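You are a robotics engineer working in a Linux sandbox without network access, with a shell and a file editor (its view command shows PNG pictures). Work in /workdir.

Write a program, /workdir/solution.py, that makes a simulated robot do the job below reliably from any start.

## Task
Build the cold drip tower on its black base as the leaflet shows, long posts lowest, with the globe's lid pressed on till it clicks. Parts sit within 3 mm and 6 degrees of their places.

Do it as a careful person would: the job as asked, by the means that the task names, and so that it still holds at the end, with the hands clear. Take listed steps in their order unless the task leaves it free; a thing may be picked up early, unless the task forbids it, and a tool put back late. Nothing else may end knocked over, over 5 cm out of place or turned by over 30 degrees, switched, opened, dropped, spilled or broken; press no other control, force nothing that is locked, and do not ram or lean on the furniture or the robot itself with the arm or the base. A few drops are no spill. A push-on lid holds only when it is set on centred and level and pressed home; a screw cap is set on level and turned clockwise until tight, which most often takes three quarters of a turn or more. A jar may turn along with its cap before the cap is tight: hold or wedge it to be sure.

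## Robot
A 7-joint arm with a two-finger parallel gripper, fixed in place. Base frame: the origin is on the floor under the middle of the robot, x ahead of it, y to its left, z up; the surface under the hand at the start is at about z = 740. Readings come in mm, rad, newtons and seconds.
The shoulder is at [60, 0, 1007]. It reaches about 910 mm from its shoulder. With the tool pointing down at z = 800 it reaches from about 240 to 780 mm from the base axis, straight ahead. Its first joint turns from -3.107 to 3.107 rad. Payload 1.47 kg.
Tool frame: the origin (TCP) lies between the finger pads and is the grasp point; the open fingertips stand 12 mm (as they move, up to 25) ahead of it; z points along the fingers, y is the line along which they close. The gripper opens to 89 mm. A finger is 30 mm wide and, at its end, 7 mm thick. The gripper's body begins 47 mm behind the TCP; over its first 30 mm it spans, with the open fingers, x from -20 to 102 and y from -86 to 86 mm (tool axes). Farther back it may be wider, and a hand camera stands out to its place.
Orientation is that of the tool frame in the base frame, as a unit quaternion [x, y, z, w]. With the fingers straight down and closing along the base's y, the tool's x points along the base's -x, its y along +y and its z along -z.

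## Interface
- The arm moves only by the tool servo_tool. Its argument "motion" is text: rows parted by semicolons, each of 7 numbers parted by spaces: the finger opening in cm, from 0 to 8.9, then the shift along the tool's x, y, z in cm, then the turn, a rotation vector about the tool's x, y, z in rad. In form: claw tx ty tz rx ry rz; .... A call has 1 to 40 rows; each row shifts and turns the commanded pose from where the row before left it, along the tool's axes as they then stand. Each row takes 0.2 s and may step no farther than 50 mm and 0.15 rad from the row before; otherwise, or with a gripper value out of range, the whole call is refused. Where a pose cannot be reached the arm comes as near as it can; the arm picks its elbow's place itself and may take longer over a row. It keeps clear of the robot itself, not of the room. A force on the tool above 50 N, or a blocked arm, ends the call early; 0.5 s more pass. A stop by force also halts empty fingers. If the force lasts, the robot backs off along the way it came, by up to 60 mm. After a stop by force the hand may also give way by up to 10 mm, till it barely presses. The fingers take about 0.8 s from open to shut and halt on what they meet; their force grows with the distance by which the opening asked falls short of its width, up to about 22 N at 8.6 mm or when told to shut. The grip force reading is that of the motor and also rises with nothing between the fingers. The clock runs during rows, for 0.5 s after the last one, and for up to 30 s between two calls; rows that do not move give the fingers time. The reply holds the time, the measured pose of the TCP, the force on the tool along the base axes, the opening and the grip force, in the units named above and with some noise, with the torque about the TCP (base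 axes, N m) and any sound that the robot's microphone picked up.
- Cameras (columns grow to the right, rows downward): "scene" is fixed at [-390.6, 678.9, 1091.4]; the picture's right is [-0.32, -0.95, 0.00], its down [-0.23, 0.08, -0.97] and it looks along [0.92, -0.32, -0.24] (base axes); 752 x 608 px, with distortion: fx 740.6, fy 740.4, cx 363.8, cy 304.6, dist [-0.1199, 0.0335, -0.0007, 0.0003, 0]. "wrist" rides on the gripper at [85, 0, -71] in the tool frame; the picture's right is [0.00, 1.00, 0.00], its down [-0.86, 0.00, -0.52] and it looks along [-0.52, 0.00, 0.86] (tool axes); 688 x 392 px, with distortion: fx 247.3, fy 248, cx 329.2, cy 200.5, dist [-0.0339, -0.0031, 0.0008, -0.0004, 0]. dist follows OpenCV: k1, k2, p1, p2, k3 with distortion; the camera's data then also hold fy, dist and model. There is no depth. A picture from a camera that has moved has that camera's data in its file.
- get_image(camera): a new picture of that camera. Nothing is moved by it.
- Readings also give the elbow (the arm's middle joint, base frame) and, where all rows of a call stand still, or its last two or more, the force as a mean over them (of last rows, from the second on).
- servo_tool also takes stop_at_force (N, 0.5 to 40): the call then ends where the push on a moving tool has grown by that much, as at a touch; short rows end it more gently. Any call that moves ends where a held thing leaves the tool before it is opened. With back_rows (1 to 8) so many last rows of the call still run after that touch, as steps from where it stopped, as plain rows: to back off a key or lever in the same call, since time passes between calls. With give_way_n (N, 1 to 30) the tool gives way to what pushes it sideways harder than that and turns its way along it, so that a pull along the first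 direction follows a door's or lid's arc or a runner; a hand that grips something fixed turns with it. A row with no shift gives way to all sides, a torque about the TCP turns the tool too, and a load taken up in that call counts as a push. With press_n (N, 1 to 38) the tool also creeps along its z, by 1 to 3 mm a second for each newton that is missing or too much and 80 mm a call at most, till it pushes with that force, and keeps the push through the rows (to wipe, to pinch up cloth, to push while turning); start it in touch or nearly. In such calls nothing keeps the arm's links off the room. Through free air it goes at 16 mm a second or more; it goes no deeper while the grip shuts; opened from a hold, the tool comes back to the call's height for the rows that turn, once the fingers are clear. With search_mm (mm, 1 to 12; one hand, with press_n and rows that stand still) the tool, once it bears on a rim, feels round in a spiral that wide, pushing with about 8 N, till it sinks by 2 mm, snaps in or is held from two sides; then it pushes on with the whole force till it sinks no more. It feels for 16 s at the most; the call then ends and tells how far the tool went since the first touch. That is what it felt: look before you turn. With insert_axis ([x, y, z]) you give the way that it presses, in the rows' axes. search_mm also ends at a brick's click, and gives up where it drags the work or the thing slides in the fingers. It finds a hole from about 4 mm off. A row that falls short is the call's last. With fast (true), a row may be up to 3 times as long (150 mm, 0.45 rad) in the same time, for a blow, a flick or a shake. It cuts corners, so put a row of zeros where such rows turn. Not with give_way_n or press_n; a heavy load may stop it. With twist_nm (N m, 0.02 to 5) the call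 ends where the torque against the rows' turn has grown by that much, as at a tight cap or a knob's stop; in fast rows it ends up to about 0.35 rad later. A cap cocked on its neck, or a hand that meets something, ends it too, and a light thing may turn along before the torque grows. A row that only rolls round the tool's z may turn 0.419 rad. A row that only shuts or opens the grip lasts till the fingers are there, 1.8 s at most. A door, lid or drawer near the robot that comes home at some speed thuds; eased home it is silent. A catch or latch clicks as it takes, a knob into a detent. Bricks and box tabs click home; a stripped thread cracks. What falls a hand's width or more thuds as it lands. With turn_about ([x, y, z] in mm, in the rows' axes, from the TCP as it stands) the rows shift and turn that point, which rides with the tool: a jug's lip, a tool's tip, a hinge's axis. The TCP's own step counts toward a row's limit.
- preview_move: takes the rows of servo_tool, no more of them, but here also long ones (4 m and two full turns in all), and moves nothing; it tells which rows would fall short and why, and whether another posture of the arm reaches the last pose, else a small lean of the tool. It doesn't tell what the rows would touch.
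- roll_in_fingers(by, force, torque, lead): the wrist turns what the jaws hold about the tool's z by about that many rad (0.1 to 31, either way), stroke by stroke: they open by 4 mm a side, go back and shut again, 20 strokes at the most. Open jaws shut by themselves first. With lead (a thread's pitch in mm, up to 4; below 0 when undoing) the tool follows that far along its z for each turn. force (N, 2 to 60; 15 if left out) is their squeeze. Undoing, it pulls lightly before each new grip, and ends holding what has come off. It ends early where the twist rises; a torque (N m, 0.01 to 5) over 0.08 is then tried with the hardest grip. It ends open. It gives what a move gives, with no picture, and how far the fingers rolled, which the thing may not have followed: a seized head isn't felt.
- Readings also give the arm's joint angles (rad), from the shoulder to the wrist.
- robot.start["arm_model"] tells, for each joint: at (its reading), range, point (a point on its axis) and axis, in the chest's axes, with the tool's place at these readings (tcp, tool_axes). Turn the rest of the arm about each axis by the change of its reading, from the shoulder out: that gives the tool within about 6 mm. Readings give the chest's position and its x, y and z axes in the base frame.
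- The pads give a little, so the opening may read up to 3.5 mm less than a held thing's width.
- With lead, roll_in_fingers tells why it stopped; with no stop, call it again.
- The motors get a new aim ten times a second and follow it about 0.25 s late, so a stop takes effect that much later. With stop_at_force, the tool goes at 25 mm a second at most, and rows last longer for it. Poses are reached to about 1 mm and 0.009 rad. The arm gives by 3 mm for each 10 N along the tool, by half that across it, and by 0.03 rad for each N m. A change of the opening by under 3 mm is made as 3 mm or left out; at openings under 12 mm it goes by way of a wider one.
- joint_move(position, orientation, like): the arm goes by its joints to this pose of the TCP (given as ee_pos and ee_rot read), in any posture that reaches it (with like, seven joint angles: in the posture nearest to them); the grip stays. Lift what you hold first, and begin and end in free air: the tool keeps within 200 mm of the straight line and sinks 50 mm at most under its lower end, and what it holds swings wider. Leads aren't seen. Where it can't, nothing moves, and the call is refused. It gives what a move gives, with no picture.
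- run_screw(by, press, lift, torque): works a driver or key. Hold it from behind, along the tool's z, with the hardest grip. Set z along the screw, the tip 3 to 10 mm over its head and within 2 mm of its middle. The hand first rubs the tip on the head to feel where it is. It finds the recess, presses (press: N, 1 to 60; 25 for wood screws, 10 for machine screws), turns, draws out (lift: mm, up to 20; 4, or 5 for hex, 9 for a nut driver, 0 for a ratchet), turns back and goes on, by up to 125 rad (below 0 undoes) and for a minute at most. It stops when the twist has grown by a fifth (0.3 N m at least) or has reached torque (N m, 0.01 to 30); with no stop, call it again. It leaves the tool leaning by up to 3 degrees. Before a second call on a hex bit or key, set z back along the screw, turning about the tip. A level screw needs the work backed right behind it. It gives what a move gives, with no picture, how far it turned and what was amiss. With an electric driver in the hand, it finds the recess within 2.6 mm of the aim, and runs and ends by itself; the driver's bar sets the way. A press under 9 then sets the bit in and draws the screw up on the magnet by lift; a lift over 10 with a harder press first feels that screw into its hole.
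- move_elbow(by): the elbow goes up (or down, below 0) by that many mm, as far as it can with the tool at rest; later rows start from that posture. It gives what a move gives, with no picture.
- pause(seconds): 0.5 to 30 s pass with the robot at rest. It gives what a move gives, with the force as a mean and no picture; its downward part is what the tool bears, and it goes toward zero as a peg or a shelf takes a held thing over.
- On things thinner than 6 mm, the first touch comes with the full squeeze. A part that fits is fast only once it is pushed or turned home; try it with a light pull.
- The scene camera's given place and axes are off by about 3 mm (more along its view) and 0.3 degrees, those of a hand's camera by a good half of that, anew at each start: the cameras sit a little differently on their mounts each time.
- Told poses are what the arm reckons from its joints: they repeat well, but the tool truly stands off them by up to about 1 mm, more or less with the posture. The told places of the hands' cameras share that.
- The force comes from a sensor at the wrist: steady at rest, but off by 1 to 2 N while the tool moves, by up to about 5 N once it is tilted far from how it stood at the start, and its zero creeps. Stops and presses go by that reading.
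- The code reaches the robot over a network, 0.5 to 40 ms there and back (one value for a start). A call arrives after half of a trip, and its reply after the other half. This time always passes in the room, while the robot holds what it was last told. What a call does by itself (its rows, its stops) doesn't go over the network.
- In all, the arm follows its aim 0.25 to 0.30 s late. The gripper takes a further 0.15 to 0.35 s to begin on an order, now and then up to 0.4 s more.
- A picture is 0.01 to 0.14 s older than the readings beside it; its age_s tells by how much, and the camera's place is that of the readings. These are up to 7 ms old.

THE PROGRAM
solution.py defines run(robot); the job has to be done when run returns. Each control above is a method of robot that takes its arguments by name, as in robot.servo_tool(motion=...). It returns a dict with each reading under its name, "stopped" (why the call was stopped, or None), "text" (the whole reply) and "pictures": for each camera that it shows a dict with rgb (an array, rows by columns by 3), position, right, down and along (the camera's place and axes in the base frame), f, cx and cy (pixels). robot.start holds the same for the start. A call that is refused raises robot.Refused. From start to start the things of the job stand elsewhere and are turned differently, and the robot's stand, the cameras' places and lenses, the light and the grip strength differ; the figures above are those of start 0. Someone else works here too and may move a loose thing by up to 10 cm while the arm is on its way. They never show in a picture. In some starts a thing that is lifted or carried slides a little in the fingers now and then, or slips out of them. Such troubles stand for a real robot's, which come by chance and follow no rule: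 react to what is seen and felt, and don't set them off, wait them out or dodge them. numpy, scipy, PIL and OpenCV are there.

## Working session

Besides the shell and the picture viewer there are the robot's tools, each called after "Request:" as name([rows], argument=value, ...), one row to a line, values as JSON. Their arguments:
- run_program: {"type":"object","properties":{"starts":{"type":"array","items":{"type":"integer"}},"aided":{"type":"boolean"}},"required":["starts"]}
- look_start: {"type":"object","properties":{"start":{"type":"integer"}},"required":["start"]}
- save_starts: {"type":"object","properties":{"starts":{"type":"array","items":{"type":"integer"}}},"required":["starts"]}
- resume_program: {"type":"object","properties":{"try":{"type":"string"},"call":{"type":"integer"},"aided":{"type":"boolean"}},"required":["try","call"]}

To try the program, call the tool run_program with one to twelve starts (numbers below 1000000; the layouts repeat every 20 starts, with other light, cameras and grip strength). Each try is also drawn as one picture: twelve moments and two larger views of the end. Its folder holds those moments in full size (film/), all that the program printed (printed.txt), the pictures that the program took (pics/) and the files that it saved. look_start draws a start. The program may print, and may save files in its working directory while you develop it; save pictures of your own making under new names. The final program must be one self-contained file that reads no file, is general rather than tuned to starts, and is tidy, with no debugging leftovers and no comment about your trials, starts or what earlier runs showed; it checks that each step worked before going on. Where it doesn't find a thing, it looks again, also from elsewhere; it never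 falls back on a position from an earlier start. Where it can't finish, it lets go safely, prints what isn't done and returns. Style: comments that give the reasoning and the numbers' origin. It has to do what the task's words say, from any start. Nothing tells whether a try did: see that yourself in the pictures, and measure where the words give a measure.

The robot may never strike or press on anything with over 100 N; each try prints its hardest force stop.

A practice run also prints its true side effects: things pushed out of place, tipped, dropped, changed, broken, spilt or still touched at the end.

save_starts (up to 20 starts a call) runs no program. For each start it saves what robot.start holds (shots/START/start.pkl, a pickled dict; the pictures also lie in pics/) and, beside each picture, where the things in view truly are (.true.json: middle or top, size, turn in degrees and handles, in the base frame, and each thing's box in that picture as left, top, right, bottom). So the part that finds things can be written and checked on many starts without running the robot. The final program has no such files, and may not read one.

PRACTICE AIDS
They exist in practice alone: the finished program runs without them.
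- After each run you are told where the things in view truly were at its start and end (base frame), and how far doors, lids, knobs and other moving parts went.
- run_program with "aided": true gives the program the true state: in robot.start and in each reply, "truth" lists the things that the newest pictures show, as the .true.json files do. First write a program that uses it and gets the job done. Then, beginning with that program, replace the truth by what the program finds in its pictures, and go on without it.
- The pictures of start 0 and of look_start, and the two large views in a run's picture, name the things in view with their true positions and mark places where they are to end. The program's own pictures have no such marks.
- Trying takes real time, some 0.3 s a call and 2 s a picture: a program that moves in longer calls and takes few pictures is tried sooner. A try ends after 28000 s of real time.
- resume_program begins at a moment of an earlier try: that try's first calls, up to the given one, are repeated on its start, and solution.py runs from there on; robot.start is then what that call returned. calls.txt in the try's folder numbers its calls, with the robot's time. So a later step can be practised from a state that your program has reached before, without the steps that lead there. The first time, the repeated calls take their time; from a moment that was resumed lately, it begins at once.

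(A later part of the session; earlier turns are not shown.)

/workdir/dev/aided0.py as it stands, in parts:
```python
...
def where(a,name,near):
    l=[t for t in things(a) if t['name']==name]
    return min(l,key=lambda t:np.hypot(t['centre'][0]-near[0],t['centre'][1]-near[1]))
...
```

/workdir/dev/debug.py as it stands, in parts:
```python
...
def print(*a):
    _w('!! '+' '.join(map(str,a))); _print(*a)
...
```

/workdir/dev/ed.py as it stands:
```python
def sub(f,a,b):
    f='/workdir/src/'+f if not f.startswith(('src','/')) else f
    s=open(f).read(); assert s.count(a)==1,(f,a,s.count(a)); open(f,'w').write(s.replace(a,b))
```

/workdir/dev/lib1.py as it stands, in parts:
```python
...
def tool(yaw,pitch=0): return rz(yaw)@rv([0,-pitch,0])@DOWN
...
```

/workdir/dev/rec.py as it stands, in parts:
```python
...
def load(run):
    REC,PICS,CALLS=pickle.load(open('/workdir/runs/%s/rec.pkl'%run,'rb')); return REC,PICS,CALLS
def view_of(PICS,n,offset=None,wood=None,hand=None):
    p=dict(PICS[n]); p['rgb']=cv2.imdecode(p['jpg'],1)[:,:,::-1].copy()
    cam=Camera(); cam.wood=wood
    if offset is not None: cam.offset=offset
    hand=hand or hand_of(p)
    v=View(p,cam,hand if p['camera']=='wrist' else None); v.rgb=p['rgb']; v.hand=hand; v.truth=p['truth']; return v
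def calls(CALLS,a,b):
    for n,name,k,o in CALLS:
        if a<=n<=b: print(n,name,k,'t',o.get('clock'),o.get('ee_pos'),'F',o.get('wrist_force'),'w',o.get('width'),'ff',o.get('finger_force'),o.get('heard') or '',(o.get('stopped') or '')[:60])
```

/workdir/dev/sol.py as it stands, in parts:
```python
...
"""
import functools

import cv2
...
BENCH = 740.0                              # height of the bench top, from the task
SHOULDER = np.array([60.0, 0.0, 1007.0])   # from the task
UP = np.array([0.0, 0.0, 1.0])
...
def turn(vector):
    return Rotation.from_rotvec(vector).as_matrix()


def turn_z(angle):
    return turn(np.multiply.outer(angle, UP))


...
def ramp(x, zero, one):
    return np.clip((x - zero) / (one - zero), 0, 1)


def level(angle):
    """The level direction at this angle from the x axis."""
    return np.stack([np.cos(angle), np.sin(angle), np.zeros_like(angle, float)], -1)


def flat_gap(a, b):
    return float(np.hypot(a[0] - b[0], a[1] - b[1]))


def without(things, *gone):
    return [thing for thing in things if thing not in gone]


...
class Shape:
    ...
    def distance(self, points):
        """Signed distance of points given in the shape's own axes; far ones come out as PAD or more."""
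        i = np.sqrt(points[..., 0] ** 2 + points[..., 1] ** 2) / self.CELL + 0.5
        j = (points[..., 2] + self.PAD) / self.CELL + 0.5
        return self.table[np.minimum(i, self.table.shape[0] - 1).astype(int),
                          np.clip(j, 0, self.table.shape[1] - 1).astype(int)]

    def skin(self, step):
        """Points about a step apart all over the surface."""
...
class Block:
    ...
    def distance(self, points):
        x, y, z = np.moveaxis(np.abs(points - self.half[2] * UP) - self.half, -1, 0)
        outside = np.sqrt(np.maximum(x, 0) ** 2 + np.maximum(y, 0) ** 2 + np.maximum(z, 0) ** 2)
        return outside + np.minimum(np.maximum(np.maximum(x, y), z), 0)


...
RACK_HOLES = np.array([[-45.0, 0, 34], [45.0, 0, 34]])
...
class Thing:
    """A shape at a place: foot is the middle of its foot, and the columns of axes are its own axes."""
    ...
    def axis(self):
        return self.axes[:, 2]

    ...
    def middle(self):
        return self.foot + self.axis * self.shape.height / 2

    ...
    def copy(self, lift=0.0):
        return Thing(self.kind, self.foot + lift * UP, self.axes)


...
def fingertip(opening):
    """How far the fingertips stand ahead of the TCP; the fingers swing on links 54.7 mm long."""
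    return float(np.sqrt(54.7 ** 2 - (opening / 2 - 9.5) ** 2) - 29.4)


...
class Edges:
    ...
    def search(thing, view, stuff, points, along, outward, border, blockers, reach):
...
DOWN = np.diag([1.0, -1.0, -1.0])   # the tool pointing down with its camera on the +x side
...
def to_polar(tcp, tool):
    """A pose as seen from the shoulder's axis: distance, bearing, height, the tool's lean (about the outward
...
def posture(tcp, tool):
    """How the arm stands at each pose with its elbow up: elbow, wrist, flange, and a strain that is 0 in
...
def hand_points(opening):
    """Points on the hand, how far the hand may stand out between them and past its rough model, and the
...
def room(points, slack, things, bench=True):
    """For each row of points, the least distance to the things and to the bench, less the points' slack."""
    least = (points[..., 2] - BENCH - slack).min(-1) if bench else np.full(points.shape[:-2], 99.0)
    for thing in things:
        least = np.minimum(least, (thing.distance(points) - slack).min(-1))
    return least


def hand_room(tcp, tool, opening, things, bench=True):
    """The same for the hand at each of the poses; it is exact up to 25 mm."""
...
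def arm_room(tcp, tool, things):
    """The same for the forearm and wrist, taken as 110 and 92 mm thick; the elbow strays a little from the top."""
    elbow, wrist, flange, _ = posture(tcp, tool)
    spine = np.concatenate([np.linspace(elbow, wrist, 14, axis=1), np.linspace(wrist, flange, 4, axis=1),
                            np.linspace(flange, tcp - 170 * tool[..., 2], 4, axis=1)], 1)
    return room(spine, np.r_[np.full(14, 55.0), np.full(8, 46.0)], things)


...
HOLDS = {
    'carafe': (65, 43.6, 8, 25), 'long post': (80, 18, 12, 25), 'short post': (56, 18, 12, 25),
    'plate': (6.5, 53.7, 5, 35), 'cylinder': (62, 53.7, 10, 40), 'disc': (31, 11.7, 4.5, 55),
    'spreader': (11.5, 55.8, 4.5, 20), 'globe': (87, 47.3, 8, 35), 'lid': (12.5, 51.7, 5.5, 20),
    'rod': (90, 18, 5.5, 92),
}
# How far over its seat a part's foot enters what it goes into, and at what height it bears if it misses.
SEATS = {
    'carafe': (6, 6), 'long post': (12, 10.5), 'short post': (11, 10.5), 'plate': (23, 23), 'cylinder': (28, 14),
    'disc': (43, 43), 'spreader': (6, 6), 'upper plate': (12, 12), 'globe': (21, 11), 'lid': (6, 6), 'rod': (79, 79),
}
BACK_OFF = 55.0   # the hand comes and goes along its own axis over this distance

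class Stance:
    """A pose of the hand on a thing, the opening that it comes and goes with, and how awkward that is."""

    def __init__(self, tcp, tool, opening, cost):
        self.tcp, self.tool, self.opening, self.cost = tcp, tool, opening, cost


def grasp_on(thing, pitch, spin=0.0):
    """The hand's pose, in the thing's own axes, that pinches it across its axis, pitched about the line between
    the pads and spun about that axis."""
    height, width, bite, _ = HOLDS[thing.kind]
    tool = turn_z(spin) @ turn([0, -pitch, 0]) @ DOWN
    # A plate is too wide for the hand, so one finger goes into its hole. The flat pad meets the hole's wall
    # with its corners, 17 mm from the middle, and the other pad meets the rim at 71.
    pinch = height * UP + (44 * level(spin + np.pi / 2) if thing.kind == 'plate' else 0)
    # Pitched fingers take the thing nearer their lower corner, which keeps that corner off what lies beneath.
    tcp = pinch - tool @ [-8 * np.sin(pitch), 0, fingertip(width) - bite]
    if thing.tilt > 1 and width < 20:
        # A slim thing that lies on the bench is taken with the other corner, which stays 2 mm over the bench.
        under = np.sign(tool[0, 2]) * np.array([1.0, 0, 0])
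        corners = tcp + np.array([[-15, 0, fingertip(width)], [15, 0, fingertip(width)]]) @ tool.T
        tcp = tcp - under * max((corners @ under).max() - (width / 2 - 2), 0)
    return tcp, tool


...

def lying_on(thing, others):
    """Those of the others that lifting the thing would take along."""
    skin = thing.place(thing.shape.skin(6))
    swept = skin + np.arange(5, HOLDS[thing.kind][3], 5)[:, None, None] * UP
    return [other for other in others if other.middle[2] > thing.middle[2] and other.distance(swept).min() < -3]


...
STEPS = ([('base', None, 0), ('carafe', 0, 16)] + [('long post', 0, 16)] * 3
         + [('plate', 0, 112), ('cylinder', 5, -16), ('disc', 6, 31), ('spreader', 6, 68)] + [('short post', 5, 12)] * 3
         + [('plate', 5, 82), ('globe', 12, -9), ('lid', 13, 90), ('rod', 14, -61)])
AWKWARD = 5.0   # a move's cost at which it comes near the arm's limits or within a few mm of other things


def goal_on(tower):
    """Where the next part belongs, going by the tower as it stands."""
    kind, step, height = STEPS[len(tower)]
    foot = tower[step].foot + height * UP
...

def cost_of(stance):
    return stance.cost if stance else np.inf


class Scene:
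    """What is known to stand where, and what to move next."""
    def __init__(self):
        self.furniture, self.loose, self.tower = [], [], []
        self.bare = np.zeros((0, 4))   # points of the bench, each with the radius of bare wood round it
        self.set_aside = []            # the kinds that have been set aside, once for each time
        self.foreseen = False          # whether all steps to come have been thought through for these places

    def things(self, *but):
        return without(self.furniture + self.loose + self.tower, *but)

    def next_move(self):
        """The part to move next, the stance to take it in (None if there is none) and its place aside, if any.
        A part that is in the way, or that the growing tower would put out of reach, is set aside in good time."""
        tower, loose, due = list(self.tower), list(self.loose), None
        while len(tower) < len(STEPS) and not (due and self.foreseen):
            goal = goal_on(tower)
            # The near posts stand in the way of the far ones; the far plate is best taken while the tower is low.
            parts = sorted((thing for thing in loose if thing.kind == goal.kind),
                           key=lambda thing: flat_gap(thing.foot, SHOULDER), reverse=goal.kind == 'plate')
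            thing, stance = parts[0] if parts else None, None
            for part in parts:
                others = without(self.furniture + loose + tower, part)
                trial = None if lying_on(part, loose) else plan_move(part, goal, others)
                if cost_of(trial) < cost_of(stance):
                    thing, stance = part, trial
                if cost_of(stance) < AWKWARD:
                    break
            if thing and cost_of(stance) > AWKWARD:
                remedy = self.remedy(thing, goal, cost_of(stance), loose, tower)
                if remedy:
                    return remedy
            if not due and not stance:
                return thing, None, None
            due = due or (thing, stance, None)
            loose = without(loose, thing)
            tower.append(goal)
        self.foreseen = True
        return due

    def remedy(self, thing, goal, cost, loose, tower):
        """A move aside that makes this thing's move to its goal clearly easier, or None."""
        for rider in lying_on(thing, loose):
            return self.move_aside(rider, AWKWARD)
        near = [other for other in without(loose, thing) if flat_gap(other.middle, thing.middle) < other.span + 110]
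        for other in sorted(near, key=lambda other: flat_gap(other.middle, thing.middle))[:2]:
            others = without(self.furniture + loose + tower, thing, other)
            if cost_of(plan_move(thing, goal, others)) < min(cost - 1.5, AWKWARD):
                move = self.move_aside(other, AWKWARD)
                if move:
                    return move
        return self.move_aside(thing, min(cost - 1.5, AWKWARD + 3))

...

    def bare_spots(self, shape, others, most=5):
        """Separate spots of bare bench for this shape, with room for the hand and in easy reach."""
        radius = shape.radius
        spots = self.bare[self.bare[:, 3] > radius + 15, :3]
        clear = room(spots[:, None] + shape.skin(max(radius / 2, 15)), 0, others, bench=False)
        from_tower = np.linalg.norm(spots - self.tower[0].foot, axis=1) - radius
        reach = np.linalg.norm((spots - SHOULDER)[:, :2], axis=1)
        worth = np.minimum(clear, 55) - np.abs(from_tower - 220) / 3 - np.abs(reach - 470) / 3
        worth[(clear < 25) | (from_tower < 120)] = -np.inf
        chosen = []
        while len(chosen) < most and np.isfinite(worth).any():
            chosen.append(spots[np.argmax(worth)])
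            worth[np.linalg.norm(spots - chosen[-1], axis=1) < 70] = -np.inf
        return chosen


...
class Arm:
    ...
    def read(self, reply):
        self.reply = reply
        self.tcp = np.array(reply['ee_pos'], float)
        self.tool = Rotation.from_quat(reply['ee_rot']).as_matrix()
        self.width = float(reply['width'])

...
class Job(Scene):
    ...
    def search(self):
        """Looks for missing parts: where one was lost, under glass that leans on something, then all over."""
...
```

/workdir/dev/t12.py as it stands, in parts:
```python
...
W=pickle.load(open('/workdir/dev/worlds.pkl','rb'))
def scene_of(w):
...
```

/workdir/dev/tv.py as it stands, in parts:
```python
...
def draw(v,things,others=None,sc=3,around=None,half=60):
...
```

```bash
cd /workdir/dev; cat > mc.py <<'E'
# Monte Carlo: a part dropped at a random place on its way; can the planner get it onto the tower?
from t12 import *
import copy,collections,re
TILTS={'carafe':[106,106,0],'long post':[90],'short post':[90],'plate':[0],'cylinder':[70,70,90],'disc':[0,119],'spreader':[0],'lid':[0],'globe':[20,59],'rod':[86]}
def states(n):
    """scene before each step, with the part that goes there"""
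    f='/tmp/mc_%d.pkl'%n
    dump=lambda ts:[(t.kind,t.foot.copy(),t.axes.copy()) for t in ts]
    import os
    if not os.path.exists(f):
        sc=scene_of(W[n]); out=[]
        while len(sc.tower)<len(STEPS):
            thing,stance,place=sc.next_move(); sc.loose.remove(thing)
            if place: sc.loose.append(place); sc.set_aside.append(thing.kind); sc.foreseen=False
            else: out.append((dump([thing]),dump(sc.loose),dump(sc.tower))); sc.tower.append(goal_on(sc.tower))
        pickle.dump(out,open(f,'wb'))
    return pickle.load(open(f,'rb'))
def dropped(n,step,seed):
    rng=np.random.default_rng(seed); sc=scene_of(W[n]); (t,),loose,tower=states(n)[step]
    t=Thing(*t); sc.loose=[Thing(*x) for x in loose]; sc.tower=[Thing(*x) for x in tower]; sc.foreseen=True
    for _ in range(300):
        p=t.foot+rng.random()*(sc.tower[0].foot-t.foot)+rng.normal(size=3)*60; tilt=rng.choice(TILTS[t.kind])
        x=Thing(t.kind,[0,0,0],turn(np.radians(tilt)*level(rng.random()*6.283))@turn_z(rng.random()*6.283)); x.foot+=p-x.middle
        pts=x.place(x.shape.skin(4)); x.foot[2]+=BENCH-pts[:,2].min()
        for lift in (0,10.5) if t.kind.endswith('post') or t.kind=='rod' else (0,):
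            y=x.copy(lift)
            if lift and not any(o.kind=='post stand' and flat_gap(o.foot,y.middle)<38 for o in sc.furniture): continue
            pts=y.place(y.shape.skin(4))
            if min(o.distance(pts).min() for o in sc.things())>0.2: sc.loose.append(y); return sc,y,tilt,lift
    return None,None,None,None
def solve(sc):
    n0=len(sc.tower); out=[]
    for _ in range(5):
        thing,stance,place=sc.next_move()
        if stance is None: return False,out+['NO %s'%thing.kind]
        sc.loose.remove(thing)
        if place is None:
            out.append('%.1f'%stance.cost); sc.tower.append(goal_on(sc.tower))
            if not any(t.tilt>0.1 and t.kind==thing.kind for t in sc.loose) : return True,out
        else:
            out.append('aside %s %.1f tilt %.0f'%(thing.kind,stance.cost,np.degrees(place.tilt))); sc.set_aside.append(thing.kind); sc.foreseen=False
            sc.loose.append(getattr(place,'rest',place))
    return False,out
if __name__=='__main__':
    stat=collections.defaultdict(list); pat=sys.argv[1]; reps=int(sys.argv[2])
    for n in sorted(W):
        for step in range(15):
            kind=STEPS[step+1][0]
            if not re.search(pat,kind): continue
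            for r in range(reps):
                sc,y,tilt,lift=dropped(n,step,n*1000+step*10+r)
                if sc is None: continue
                t0=time.time(); ok,out=solve(sc); stat[kind,tilt,lift].append(ok)
                if not ok or len(out)>1 or '-v' in sys.argv: print(n,step,r,kind,tilt,lift,'r %.0f tower %.0f'%(flat_gap(y.middle,SHOULDER),flat_gap(y.middle,sc.tower[0].foot)),ok,out,'%.0fs'%(time.time()-t0),flush=True)
    for k,v in sorted(stat.items()): print(k,sum(v),'/',len(v))
E
(time python3 mc.py 'post' 1 > /tmp/mc_a.txt) 2>&1 | grep real; tail -60 /tmp/mc_a.txt | cut -c1-150
```

```text
real	9m24.223s
0 1 0 long post 90 0 r 567 tower 114 True ['0.5', '4.3'] 1s
0 2 0 long post 90 0 r 477 tower 121 True ['0.5', 'aside long post 5.8 tilt 0', '0.3'] 11s
0 9 0 short post 90 0 r 512 tower 247 True ['0.6', 'aside plate 0.3 tilt 0', '4.3'] 6s
0 10 0 short post 90 0 r 426 tower 174 True ['aside short post 7.3 tilt 0', '0.5'] 6s
1 2 0 long post 90 0 r 437 tower 101 False ['0.5', 'NO long post'] 3s
1 3 0 long post 90 0 r 614 tower 282 False ['NO long post'] 3s
1 8 0 short post 90 0 r 559 tower 137 False ['0.5', '0.4', 'NO short post'] 6s
1 10 0 short post 90 0 r 673 tower 319 True ['aside short post 8.2 tilt 0', '0.7'] 6s
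2 1 0 long post 90 0 r 668 tower 119 False ['0.5', '0.6', 'NO long post'] 4s
2 3 0 long post 90 0 r 591 tower 147 True ['aside long post 9.4 tilt 0', '0.3'] 10s
2 9 0 short post 90 0 r 650 tower 149 True ['0.6', 'aside short post 5.7 tilt 0', '0.3'] 7s
2 10 0 short post 90 0 r 539 tower 179 True ['aside short post 7.0 tilt 0', '0.5'] 6s
3 1 0 long post 90 0 r 321 tower 176 False ['0.5', '0.5', 'NO long post'] 3s
3 2 0 long post 90 0 r 506 tower 104 False ['0.5', 'NO long post'] 5s
3 3 0 long post 90 10.5 r 600 tower 415 True ['aside long post 8.2 tilt 0', '0.4'] 10s
3 8 0 short post 90 0 r 399 tower 370 True ['0.5', '4.8'] 1s
3 9 0 short post 90 10.5 r 575 tower 340 True ['0.6', '3.7'] 1s
3 10 0 short post 90 0 r 494 tower 102 True ['aside short post 7.4 tilt 0', '0.5'] 7s
4 1 0 long post 90 0 r 532 tower 277 True ['0.4', '0.5', 'aside long post 6.8 tilt 0', '0.4'] 11s
4 2 0 long post 90 10.5 r 559 tower 381 False ['0.4', 'NO long post'] 7s
4 3 0 long post 90 0 r 631 tower 333 True ['aside long post 5.4 tilt 0', '0.4'] 11s
4 8 0 short post 90 0 r 402 tower 304 True ['0.5', '4.0'] 1s
4 9 0 short post 90 0 r 558 tower 298 True ['0.4', 'aside short post 5.4 tilt 0', '0.4'] 7s
4 10 0 short post 90 0 r 630 tower 380 False ['NO short post'] 4s
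5 1 0 long post 90 0 r 505 tower 332 True ['0.5', '0.6', 'aside long post 6.9 tilt 0', '0.4'] 10s
5 2 0 long post 90 0 r 523 tower 309 True ['0.5', '10.0'] 5s
5 3 0 long post 90 10.5 r 670 tower 460 False ['NO long post'] 5s
5 8 0 short post 90 10.5 r 663 tower 426 True ['0.6', '0.4', '4.0'] 2s
5 9 0 short post 90 0 r 513 tower 353 False ['0.5', 'NO short post'] 4s
6 1 0 long post 90 0 r 523 tower 454 True ['0.5', '0.6', 'aside long post 5.8 tilt 0', '0.5'] 10s
6 2 0 long post 90 0 r 570 tower 228 True ['0.6', 'aside long post 8.0 tilt 0', '0.5'] 10s
6 3 0 long post 90 0 r 585 tower 249 True ['aside long post 7.2 tilt 0', '0.4'] 9s
6 8 0 short post 90 0 r 554 tower 150 True ['0.5', '0.6', 'aside short post 6.9 tilt 0', '0.5'] 6s
7 1 0 long post 90 0 r 613 tower 116 True ['0.7', '0.7', 'aside long post 16.7 tilt 0', '0.4'] 10s
7 2 0 long post 90 10.5 r 729 tower 367 False ['0.9', 'NO long post'] 3s
7 3 0 long post 90 0 r 582 tower 234 True ['aside long post 4.8 tilt 0', '0.4'] 9s
7 9 0 short post 90 0 r 680 tower 176 True ['0.7', '3.9'] 1s
8 1 0 long post 90 0 r 480 tower 322 False ['0.6', '0.8', 'NO long post'] 4s
8 3 0 long post 90 0 r 649 tower 191 True ['aside long post 5.1 tilt 0', '0.3'] 8s
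8 8 0 short post 90 10.5 r 558 tower 319 False ['0.5', '0.7', 'NO short post'] 6s
8 9 0 short post 90 0 r 643 tower 301 True ['0.6', 'aside short post 9.9 tilt 0', '0.5'] 6s
8 10 0 short post 90 0 r 569 tower 198 True ['aside short post 6.3 tilt 0', '0.4'] 6s
9 2 0 long post 90 0 r 510 tower 274 True ['0.6', 'aside long post 6.8 tilt 0', '0.4'] 9s
9 3 0 long post 90 0 r 516 tower 108 True ['aside long post 4.1 tilt 0', '0.4'] 11s
9 8 0 short post 90 0 r 604 tower 238 True ['0.6', '3.9'] 1s
9 9 0 short post 90 0 r 584 tower 173 True ['0.6', 'aside short post 7.2 tilt 0', '0.5'] 7s
10 1 0 long post 90 0 r 676 tower 127 True ['0.5', '0.6', 'aside long post 13.4 tilt 0', '0.4'] 12s
10 2 0 long post 90 0 r 736 tower 485 False ['0.6', 'NO long post'] 3s
10 3 0 long post 90 0 r 551 tower 116 False ['NO long post'] 3s
10 8 0 short post 90 0 r 563 tower 155 True ['0.5', '4.4'] 2s
10 9 0 short post 90 0 r 586 tower 280 False ['0.4', 'NO short post'] 4s
11 1 0 long post 90 0 r 642 tower 265 True ['0.6', '0.8', 'aside long post 10.0 tilt 0', '0.4'] 12s
11 2 0 long post 90 10.5 r 583 tower 299 False ['0.8', 'NO long post'] 8s
11 3 0 long post 90 0 r 612 tower 149 True ['aside long post 4.8 tilt 0', '0.4'] 10s
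11 8 0 short post 90 0 r 499 tower 90 False ['0.6', '0.5', 'NO short post'] 5s
11 9 0 short post 90 0 r 578 tower 223 True ['0.5', 'aside plate 0.6 tilt 0', '5.0'] 7s
11 10 0 short post 90 0 r 612 tower 205 True ['aside short post 9.3 tilt 0', '0.5'] 5s
```

```bash
cd /workdir/dev; tail -3 /tmp/mc_a.txt | cut -c1-100; grep -n -A14 'DROP cyl' ../runs/020_start233/log.txt | cut -c1-220; python3 - <<'E'
from ends import *
r='020_start233'; R,P,C=load(r)
calls(C,168,176)
rec=[x for x in R if x['tag']=='seen'][-1]
v=view_of(P,rec['pic'],rec['offset'],rec['wood'])
T=[Thing(*t) for t in rec['things']]
print([(t.kind,t.middle.round()) for t in T if flat_gap(t.middle,[575,198])<200])
a=draw(v,[t for t in T if flat_gap(t.middle,[575,198])<200],sc=2)
cv2.imwrite('/tmp/v/a.png',a)
E
```

```text
11 8 0 short post 90 0 r 499 tower 90 False ['0.6', '0.5', 'NO short post'] 5s
11 9 0 short post 90 0 r 578 tower 223 True ['0.5', 'aside plate 0.6 tilt 0', '5.0'] 7s
11 10 0 short post 90 0 r 612 tower 205 True ['aside short post 9.3 tilt 0', '0.5'] 5s
77:DROP cylinder at row 8 tcp [490.0, 271.3, 993.0]
78-!! Setback: the cylinder slipped out of the fingers while on the way
79-  167 found cylinder score 0.53 at [575.3 197.8 769.1] ERR[ 0.3 -0.2  1.1] tilt 70/70
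80-  175 tower base support 0.60 moved [0.  0.5 0. ] ERR[ 0.8  0.3 -0. ] tilt 0/0 yaw -0.5 TRIAL ERR[ 0.8  0.8 -0. ] tilt 0/0 yaw -0.5
81-  175 checked plate seated 0.68 astray 0.73 ERR[ 2.2  0.1 -0. ] tilt 0/0 yaw -0.4 TRIAL ERR[ 1.5 -0.2  0.7] tilt 0/0 yaw 0.0
82-175 plan cylinder cost 4.55 polar [517.5   0.4 784.5   0.8  -0.6  -0.6] opening 73.70 aside None cam [ 0.7 -1.3  3.1] t 365.80 cpu 55.57
83-  177 seen cylinder there 0.58 ERR[ 0.5 -0.2  1.4] tilt 70/70
84-  189 found cylinder score 0.55 at [575.5 198.2 769. ] ERR[0.5 0.2 1. ] tilt 70/70
85-!! Setback: the hand met something at the cylinder
86-189 plan cylinder cost 4.52 polar [517.7   0.4 784.3   0.8  -0.6  -0.6] opening 73.70 aside None cam [ 0.7 -1.3  3.1] t 396.80 cpu 62.47
87-  191 seen cylinder there 0.57 ERR[ 0.7 -0.   1.1] tilt 70/70
88-  203 found cylinder score 0.55 at [575.2 198.6 768.4] ERR[0.2 0.6 0.4] tilt 71/70
89-!! Setback: the hand met something at the cylinder
90-203 plan cylinder cost 4.82 polar [517.5   0.4 783.5   0.8  -0.6  -0.6] opening 73.70 aside None cam [ 0.7 -1.3  3.1] t 427.30 cpu 68.74
91-  205 seen cylinder there 0.58 ERR[0.5 0.5 0.8] tilt 70/70
168 servo_tool {'motion': 26} t 354.7 [362.5, 272.9, 936.5] F [0.1, -0.4, -0.3] w 88.9 ff 0.0  
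169 get_image {'camera': 'wrist'} t None None F None w None ff None  
170 move_elbow {'by': 300} t 356.2 [362.5, 273.0, 936.2] F [-0.4, 0.4, 0.3] w 88.9 ff 0.1  
171 servo_tool {'motion': 21} t 360.9 [436.7, 175.2, 960.3] F [0.2, 0.1, -0.2] w 88.9 ff 0.0  
172 get_image {'camera': 'wrist'} t None None F None w None ff None  
173 move_elbow {'by': 300} t 362.5 [436.8, 175.4, 960.7] F [0.1, 0.4, -0.3] w 88.9 ff 0.2  
174 servo_tool {'motion': 14} t 365.8 [537.1, 207.9, 986.7] F [0.1, 0.3, -0.2] w 88.9 ff 0.0  
175 get_image {'camera': 'wrist'} t None None F None w None ff None  
176 servo_tool {'motion': 15} t 376.1 [532.3, 138.3, 816.1] F [0.5, 0.0, 0.1] w 73.9 ff 0.2  
[('rack', array([656., 152., 757.])), ('lid', array([657., 255., 749.])), ('cylinder', array([575., 198., 769.])), ('base', array([491., 272., 748.])), ('carafe', array([491., 272., 793.])), ('long post', array([530., 311., 815.])), ('long post', array([437., 287., 815.])), ('long post', array([505., 218., 815.])), ('plate', array([491., 272., 858.]))]
```

View /tmp/v/a.png

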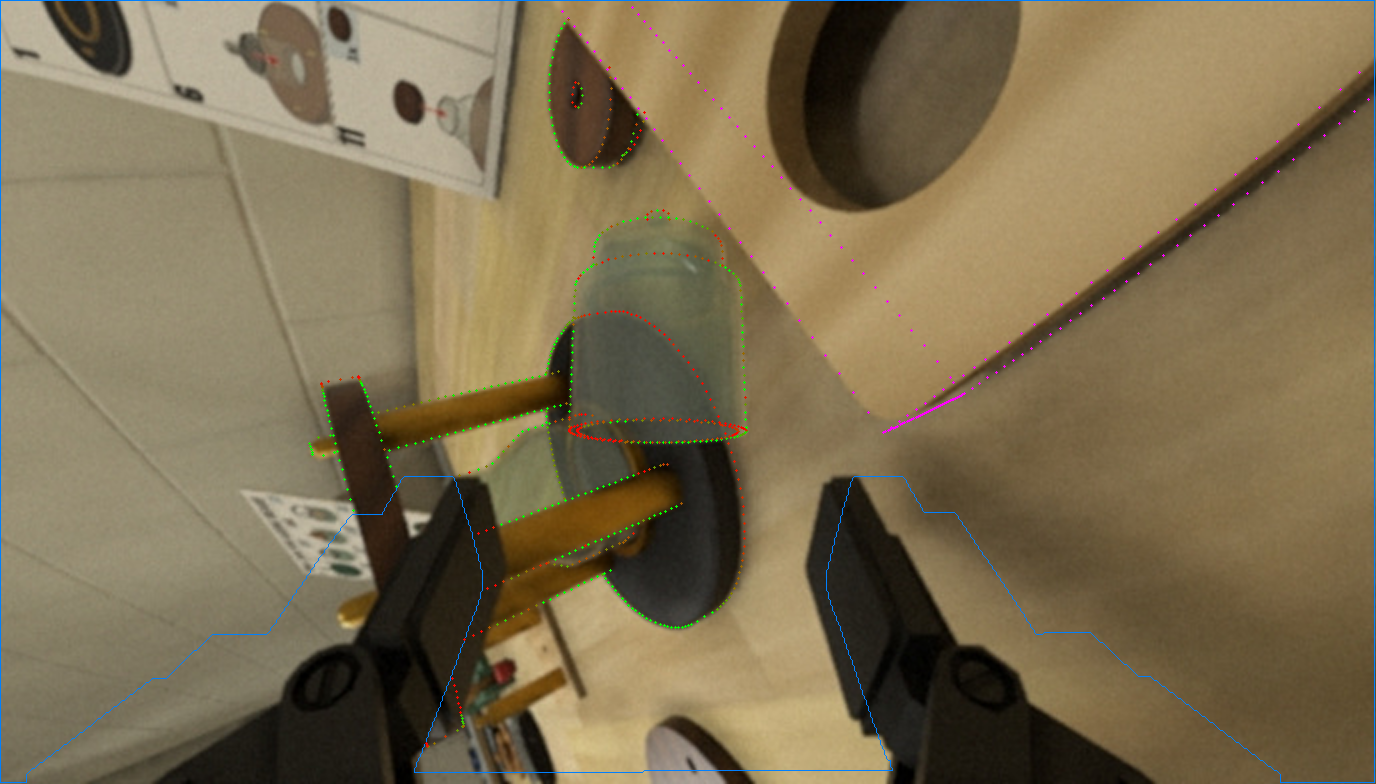

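```bash
cd /workdir/dev; python3 - <<'E'
from ends import *
r='020_start233'; R,P,C=load(r)
calls(C,177,181)
rec=[x for x in R if x['tag']=='seen' and x['pic']==177][-1]
T=[Thing(*t) for t in rec['things']]
for n,name,k,o in C:
    if n==179:
        tcp=np.array(o['ee_pos']); tool=Rotation.from_quat(o['ee_rot']).as_matrix(); print(o['ft_torque'],o['elbow'],posture(tcp,tool))
        pts,slack,_,_=hand_points(73.5); w=tcp+pts@tool.T
        for t in T:
            d=t.distance(w); i=d.argmin()
            if d[i]<20: print(t.kind,d[i],pts[i],w[i])
        i=w[:,2].argmin(); print('bench',w[i],pts[i]); print(tool, arm_room(tcp[None],tool[None],T))
E
python3 -c "
import mc
for n in sorted(mc.W):
    try: mc.states(n)
    except Exception as e: print(n,repr(e))
print(sorted(mc.W))" 2>&1 | tail
```

```text
177 get_image {'camera': 'wrist'} t None None F None w None ff None  
178 servo_tool {'motion': 1} t 376.9 [534.7, 146.5, 810.1] F [0.2, 0.6, 0.2] w 73.9 ff 0.0  
179 servo_tool {'motion': 7, 'stop_at_force': 6} t 379.4 [544.8, 178.0, 787.5] F [-0.2, 0.3, 0.9] w 73.7 ff 0.0  stopped in row 7: the force on the tool changed by as much a
180 servo_tool {'motion': 2} t 380.4 [545.0, 177.5, 787.5] F [-0.1, 0.3, 0.7] w 73.7 ff 0.1  
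181 servo_tool {'motion': 6} t 382.1 [532.2, 134.1, 818.7] F [-0.1, 0.0, -0.3] w 73.9 ff 0.2  
[0.05, 0.05, 0.02] [228.1, 52.9, 1247.0] (array([ 231.31,   13.41, 1250.1 ]), array([455.54,  30.96, 980.37]), array([488.66, -15.6 , 930.25]), array(0.))
rack 9.283106344781354 [ 26.    43.36 -47.  ] [555.38 110.1  780.9 ]
cylinder 9.0 [-2.14 36.75  7.03] [540.97 162.93 753.4 ]
plate 13.709121 [-17.   -60.75 -26.97] [527.72 195.76 851.53]
bench [530.37 170.59 740.58] [-15.    43.75  18.03]
[[ 0.97 -0.09  0.23]
 [-0.24 -0.57  0.78]
 [ 0.06 -0.81 -0.58]] [36.36]
12 ValueError('list.remove(x): x not in list')
[0, 1, 2, 3, 4, 5, 6, 7, 8, 9, 10, 11, 12, 13, 14, 15, 16, 18, 19]
```

```bash
cd /workdir/dev; python3 - <<'E'
from ed import sub
sub('00_head.py','import functools\n','import collections\nimport functools\n')
f='40_plan.py'
s=open('/workdir/src/'+f).read()
a=s.index("# How far over its seat a part's foot"); b=s.index('def lying_on')
new='''# Further holds, for moving aside a part that lies with its usual hold out of reach: height and width again.
SIDE_HOLDS = {'carafe': [(20, 66.2)], 'long post': [(50, 18), (18, 18)], 'short post': [(35, 18), (15, 18)],
              'cylinder': [(42, 53.7)], 'globe': [(47, 74.2)]}
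''' + s[a:s.index('class Stance:')].rstrip('\n') + '''

# The hand's pose in a thing's own axes, and the height and width at which the pads meet the thing.
Grasp = collections.namedtuple('Grasp', 'tcp tool height width')
# The hand's pose on a thing where it stands, the opening that it comes and goes with, and how awkward that is.
Stance = collections.namedtuple('Stance', 'tcp tool grasp opening cost')


def grasp_on(thing, height, width, pitch, spin):
    """The grasp that pinches a thing across its axis, pitched about the line between the pads and spun about
    that axis."""
    tool = turn_z(spin) @ turn([0, -pitch, 0]) @ DOWN
    # A plate is too wide for the hand, so one finger goes into its hole. The flat pad meets the hole's wall
    # with its corners, 17 mm from the middle, and the other pad meets the rim at 71.
    pinch = height * UP + (44 * level(spin + np.pi / 2) if thing.kind == 'plate' else 0)
    # Pitched fingers take the thing nearer their lower corner, which keeps that corner off what lies beneath.
    tcp = pinch - tool @ [-8 * np.sin(pitch), 0, fingertip(width) - HOLDS[thing.kind][2]]
    if thing.tilt > 1 and width < 20 and pitch:
        # A slim thing that lies on the bench is taken with the other corner, which stays 2 mm over the bench.
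        under = turn_z(spin) @ [np.sign(np.sin(pitch)), 0, 0]
        corners = tcp + np.array([[-15, 0, fingertip(width)], [15, 0, fingertip(width)]]) @ tool.T
        tcp = tcp - under * max((corners @ under).max() - (width / 2 - 2), 0)
    return Grasp(tcp, tool, height, width)


def grasps_on(thing, aside):
    """All grasps worth trying, each with the angle between the hand and the thing's axis and with how poor it is."""
    fallen, plate = thing.tilt > 0.1, thing.kind == 'plate'
    holds = [HOLDS[thing.kind][:2]] + SIDE_HOLDS.get(thing.kind, []) * (aside and fallen)
    # A plate is best pinched half way between two of its small holes, where the posts' pins come through.
    offs = np.radians(np.arange(-60, 60, 12)) if plate else [0]
    for pitch in np.radians(sorted(range(-120, 121, 8) if fallen else range(-96, 97, 8), key=abs)):
        for off in offs:
            for hold in holds:
                yield grasp_on(thing, *hold, pitch, off - np.pi / 6 * plate), abs(pitch), off ** 2 + (hold != holds[0])
    if plate and aside and fallen:   # on its edge it is pinched by its faces, with the fingertips 22 mm in from the rim
        for off in offs:
            for roll in (0, np.pi):
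                tool = turn_z(off) @ turn([0, -np.pi / 2, 0]) @ turn_z(np.pi / 2 + roll)
                yield Grasp(6 * UP - (49 + fingertip(12)) * tool[:, 2], tool, 6, 12), np.pi / 2, 0


def best_stance(thing, grasp, others, placing=False, failed=()):
    """The best way for the hand to stand on a thing with this grasp, or None; it shuns stances like the failed ones.
    The grasp may be spun freely about the thing's axis, but by thirds where a plate's holes have to meet the posts."""
    width, rise, fallen = grasp.width, HOLDS[thing.kind][3], thing.tilt > 0.1
    by_thirds = thing.kind == 'plate' and not (fallen and placing)
    spins = np.radians(np.arange(0, 360, 120 if by_thirds else 10))
    if fallen and thing.kind != 'plate':   # one of the spins has the pads side by side and level
        spins += np.arctan2(thing.axes[2, 1], thing.axes[2, 0])
    spun = thing.axes @ turn_z(spins)
    tcp, tool = thing.foot + spun @ grasp.tcp, spun @ grasp.tool
    strain = np.max([posture(place, tool)[3] for place in (tcp, tcp - BACK_OFF * tool[..., 2], tcp + rise * UP)], 0)
    keep = (strain < 1) & (hand_room(tcp, tool, width, []) > (-3 if placing and not fallen else 0.8))
    if not keep.any():
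        return None
    tcp, tool, strain = tcp[keep], tool[keep], strain[keep]
    back, above = tcp - BACK_OFF * tool[..., 2], tcp + rise * UP
    twist = np.array([to_polar(*pose)[5] for pose in zip(tcp, tool)])
    links = np.minimum(arm_room(tcp, tool, others), arm_room(back, tool, others))
    cost = (3 * strain ** 2 + 0.15 * twist ** 2 + 1.5 * np.arccos(np.clip(-tool[:, 2, 2], -1, 1)) ** 2
            + np.where(links > 0, 4 * ramp(links, 30, 0) ** 2, np.inf))
    for stance in failed:
        cost += 3 * ((np.linalg.norm(tcp - stance.tcp, axis=1) < 15) & (np.sum(tool * stance.tool, (1, 2)) > 2.85))
    shut = np.minimum(hand_room(tcp, tool, width, others, bench=False), hand_room(above, tool, width, others))
    # Inside the cylinder the fingers, whose model is a little stout, have room for 2.5 mm a side and no more.
    inside = placing and thing.kind == 'disc' and thing.foot[2] > BENCH + 50
    best = None
    for gap in (2.5,) if inside else (2.5, 6.0) if placing else (4.0, 7.0, 10.0):
        opening = min(width + 2 * gap, 88)
        clear = np.min([shut] + [hand_room(tcp + share * (back - tcp), tool, opening, others, bench=False)
                                 for share in (0, 0.25, 0.5, 1)], 0)
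        total = cost + np.where(clear > (-2 if inside else 0.5), 3 * ramp(clear, 8, -2) ** 2, np.inf) + 1.0 / gap
        if fallen:   # pads that are not level come nearer to the bench as they open, and its height is known to 2 mm
            total[hand_room(tcp, tool, opening, []) < 0.8 + 4 * np.abs(tool[:, 2, 1])] = np.inf
        i = np.argmin(total)
        if np.isfinite(total[i]) and (best is None or total[i] < best.cost):
            best = Stance(tcp[i], tool[i], grasp, opening, total[i])
    return best


def plan_move(thing, goals, others, failed=(), aside=False):
    """The stance for picking a thing up that serves best also at one of the goals, and that goal. The goals all
    have the same tilt, and each comes with what it costs later on. Gives None twice if there is no way."""
    best, least = (None, None), np.inf
    itself, tilt, soonest = Thing(thing.kind, (0, 0, 0)), goals[0][0].tilt, min(later for _, later in goals)
    # The hand has to lean at least by the difference between its angle to the thing's axis and the thing's tilt.
    trials = [(grasp, poor + (angle - tilt) ** 2, 1.5 * (angle - thing.tilt) ** 2, 1.5 * (angle - tilt) ** 2)
              for grasp, angle, poor in grasps_on(thing, aside)]
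    for grasp, poor, lean_here, lean_there in sorted(trials, key=lambda trial: sum(trial[1:])):
        if poor + lean_here + lean_there + soonest > least:
            break
        if hand_room(grasp.tcp[None], grasp.tool[None], grasp.width + 2, [itself], bench=False) < -0.3:
            continue
        pick = best_stance(thing, grasp, others, failed=failed)
        for goal, later in goals if pick else []:
            if poor + pick.cost + lean_there + later < least:
                cost = poor + pick.cost + cost_of(best_stance(goal, grasp, others, placing=True))
                if cost + later < least:
                    best, least = (pick._replace(cost=cost), goal), cost + later
    return best


def cost_of(stance):
    return stance.cost if stance else np.inf


'''
open('/workdir/src/'+f,'w').write(s[:a]+new+s[b:])

f='45_order.py'
sub(f,'''def cost_of(stance):
    return stance.cost if stance else np.inf


''','')
sub(f,'''AWKWARD = 5.0   # a move's cost at which it comes near the arm's limits or within a few mm of other things
''','''AWKWARD = 5.0   # a move's cost at which it comes near the arm's limits or within a few mm of other things
# A fallen part that no grasp can set upright is first put down at this tilt, in degrees. From under 50 it then
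# drops onto its foot; the others stay lying, but where the hand can take them better.
TILTS_ASIDE = {'plate': 40, 'disc': 45, 'globe': 59, 'cylinder': 70, 'rod': 86, 'long post': 90, 'short post': 90,
               'carafe': 106}
''')
sub(f,'''        self.foreseen = False          # whether''','''        self.failed = []               # the stances in which a part could not be taken since the tower last grew
        self.foreseen = False          # whether''')
sub(f,'''    def next_move(self):''','''    def stance_for(self, thing, goal, others):
        return plan_move(thing, [(goal, 0)], others, self.failed)[0]

    def next_move(self):''')
sub(f,'else plan_move(part, goal, others)','else self.stance_for(part, goal, others)')
sub(f,'if cost_of(plan_move(thing, goal, others)) <','if cost_of(self.stance_for(thing, goal, others)) <')
s=open('/workdir/src/'+f).read()
a=s.index('        return self.move_aside(thing, min(cost'); b=s.index('    def bare_spots')
new='''        return self.move_aside(thing, cost - 1.5)

    def move_aside(self, thing, bound):
        """The easiest move of a part to a place from which its move to the tower costs less than the bound."""
        if self.set_aside.count(thing.kind) >= 5 or lying_on(thing, self.loose):
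            return None
        best, least = None, np.inf
        for upright in (True, False) if thing.tilt > 0.1 else (True,):
            laters = {place: later for place, later in self.places_aside(thing, upright)
                      if later < bound and flat_gap(place.foot, thing.foot) > 30}
            if laters:
                stance, place = plan_move(thing, list(laters.items()), self.things(thing), self.failed, aside=True)
                if stance and stance.cost + laters[place] < least:
                    best, least = (thing, stance, place), stance.cost + laters[place]
            if least < AWKWARD + 2:
                break
        return best

    def places_aside(self, thing, upright):
        """Places where a part can wait, each with the cost of taking it from there to the tower, the least first."""
        others, tower = self.things(thing), list(self.tower)
        while thing.kind in [kind for kind, _, _ in STEPS[len(tower) + 1:]]:
            tower.append(goal_on(tower))
        done = [kind for kind, _, _ in STEPS[:len(tower)]]
        then = self.furniture + tower + [other for other in without(self.loose, thing) if other.kind not in done]

        def later(place):
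            return cost_of(self.stance_for(place, goal_on(tower), then))

        pairs = []
        if not upright and thing.kind in TILTS_ASIDE:
            tilt = np.radians(TILTS_ASIDE[thing.kind])
            for spot in self.bare_spots(thing.span, others, 3):
                for bearing in to_polar(spot, DOWN)[1] + np.radians([0, 90, 180, 270]):
                    place = Thing(thing.kind, spot, turn(tilt * level(bearing)))
                    place.foot += (spot - place.middle) * [1, 1, 0]
                    place.foot[2] += BENCH - place.place(thing.shape.skin(3))[:, 2].min()
                    # Where it cannot go straight on to the tower, it can still be stood up in a further move.
                    pairs.append((place, min(later(Thing(thing.kind, spot) if tilt < 0.87 else place), 2 * AWKWARD)))
        elif upright and thing.kind != 'rod':   # which does not stand at all
            if thing.kind in ('globe', 'cylinder'):   # they hardly stand on their spouts, which is what the rack is for
                holes = [rack.place(hole) for rack in others if rack.kind == 'rack' for hole in RACK_HOLES]
                feet = [hole - SEATS[thing.kind][0] * UP for hole in holes
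                        if all(flat_gap(hole, other.middle) > 45 for other in without(self.loose, thing))]
            else:
                feet = self.bare_spots(thing.shape.radius, others, 5)
            places = [Thing(thing.kind, foot, turn_z(thing.yaw + spin)) for foot in feet
                      for spin in ((0, 0.7, 1.4) if thing.kind == 'plate' else (0,))]
            pairs = [(place, later(place)) for place in places]
        return sorted(pairs, key=lambda pair: pair[1])

'''
s=s[:a]+new+s[b:]
open('/workdir/src/'+f,'w').write(s)
sub(f,'''    def bare_spots(self, shape, others, most=5):
        """Separate spots of bare bench for this shape, with room for the hand and in easy reach."""
        radius = shape.radius
        spots = self.bare[self.bare[:, 3] > radius + 15, :3]
        clear = room(spots[:, None] + shape.skin(max(radius / 2, 15)), 0, others, bench=False)
''','''    def bare_spots(self, radius, others, most):
        """Separate spots of bare bench for a part of this radius, with room for the hand and in easy reach."""
        spots = self.bare[self.bare[:, 3] > radius + 15, :3]
        rim = radius * level(np.linspace(0, 2 * np.pi, 16, endpoint=False))
        cage = np.concatenate([share * rim + height * UP for share in (0.5, 1) for height in (5, 50, 100)])
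        clear = room(spots[:, None] + cage, 0, others, bench=False)
''')
E
cat ../src/[0-9]*.py > sol.py; cp sol.py /tmp/new_sol.py; sed -i 's/for n in sorted(W):/for n in [n for n in sorted(W) if n!=12 and n%2==int(sys.argv[3])]:/; s/if not ok or len(out)>1 or/if not ok or/' mc.py
sed -i "s/sc.loose.append(getattr(place,'rest',place))/sc.loose.append(Thing(place.kind,np.r_[place.middle[:2],BENCH]) if 0.1<place.tilt<0.87 else place)/; s/stat\[kind,tilt,lift\].append(ok)/stat[kind,tilt,lift].append((ok,sum('aside' in o for o in out),max([float(x) for o in out for x in re.findall(r'\\\\d+\\\\.\\\\d',o)] or [0])))/; s/print(k,sum(v),'\/',len(v))/print(k,sum(x[0] for x in v),'\/',len(v),'asides %.1f'%np.mean([x[1] for x in v]),'worst',sorted(x[2] for x in v)[-5:])/" mc.py
timeout 550 python3 t12.py 0 1 2 3 4 5 6 7 8 9 > /tmp/a.txt 2>&1 & timeout 550 python3 t12.py 10 11 13 14 15 16 18 19 > /tmp/b.txt 2>&1; wait; cat /tmp/a.txt /tmp/b.txt | cut -c1-230
```

```text
0 12s . . . . . . dis 3.1 spr 1.8 . . . . . lid 1.6 .
1 12s . . . . pla 1.6 . dis 3.0 spr 2.4 . . . . . lid 1.6 .
2 12s car 1.6 . . . . . dis 3.1 spr 1.6 . . . . . lid 1.8 rod 1.7
3 13s . . . . . . dis 3.1 spr 1.7 . . . . glo 1.7 lid 2.1 .
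4 20s ASIDE(disc 3.5 -> [563. -29.]) . . . . . . dis 3.0 spr 1.7 . . . . . lid 1.6 rod 1.7
5 13s . . . . . . dis 3.2 spr 1.9 . . . . . lid 1.7 .
6 13s . . . . . . dis 3.1 spr 2.3 . . . . . lid 2.0 .
7 17s ASIDE(disc 5.9 -> [508.  -8.]) . . . . . . dis 3.0 spr 1.8 . . . . . lid 2.0 rod 2.5
8 12s . . . . . . dis 3.5 spr 1.7 . . . . . lid 4.9 .
9 12s . . . . . . dis 3.4 spr 1.8 . . . . . lid 1.7 .
10 13s . . . . . . dis 3.1 spr 1.7 . . . . . lid 1.6 .
11 18s ASIDE(globe 0.5 -> [644. -16.]) . . . . . . dis 4.4 spr 1.6 . . . . . lid 1.6 .
13 21s ASIDE(cylinder 1.4 -> [442.  19.]) . . . . pla 4.2 cyl 2.3 dis 3.1 spr 1.7 . . . . . lid 2.0 rod 1.8
14 12s . . . . . . dis 3.1 spr 1.7 . . . . . lid 1.6 .
15 13s . . . . . . dis 3.1 spr 1.6 . . . . . lid 1.6 .
16 11s . . . . . . dis 3.0 spr 1.7 . . . . glo 1.6 lid 2.5 rod 1.8
18 14s ASIDE(cylinder 6.3 -> [634. -17.]) . . . . . . dis 3.0 spr 1.7 . . . . . lid 1.8 rod 4.6
19 12s . . . . . . dis 3.1 spr 1.8 . . . . glo 1.5 lid 1.7 rod 1.7
```

```bash
cd /workdir/dev; python3 - <<'E'
from ed import sub
sub('40_plan.py','''    if thing.tilt > 1 and width < 20 and pitch:''','''    if thing.tilt > 1 and width < 20:''')
sub('40_plan.py','''under = turn_z(spin) @ [np.sign(np.sin(pitch)), 0, 0]''','''under = np.array([np.sign(pitch), 0, 0])''')
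E
cat ../src/[0-9]*.py > sol.py
for k in 0 1; do OMP_NUM_THREADS=1 OPENBLAS_NUM_THREADS=1 nohup python3 mc.py 'post|carafe|cylinder|disc|globe|rod' 1 $k > /tmp/mc_$k.txt 2>&1 & done; sleep 2; echo started
```

```text
started
```

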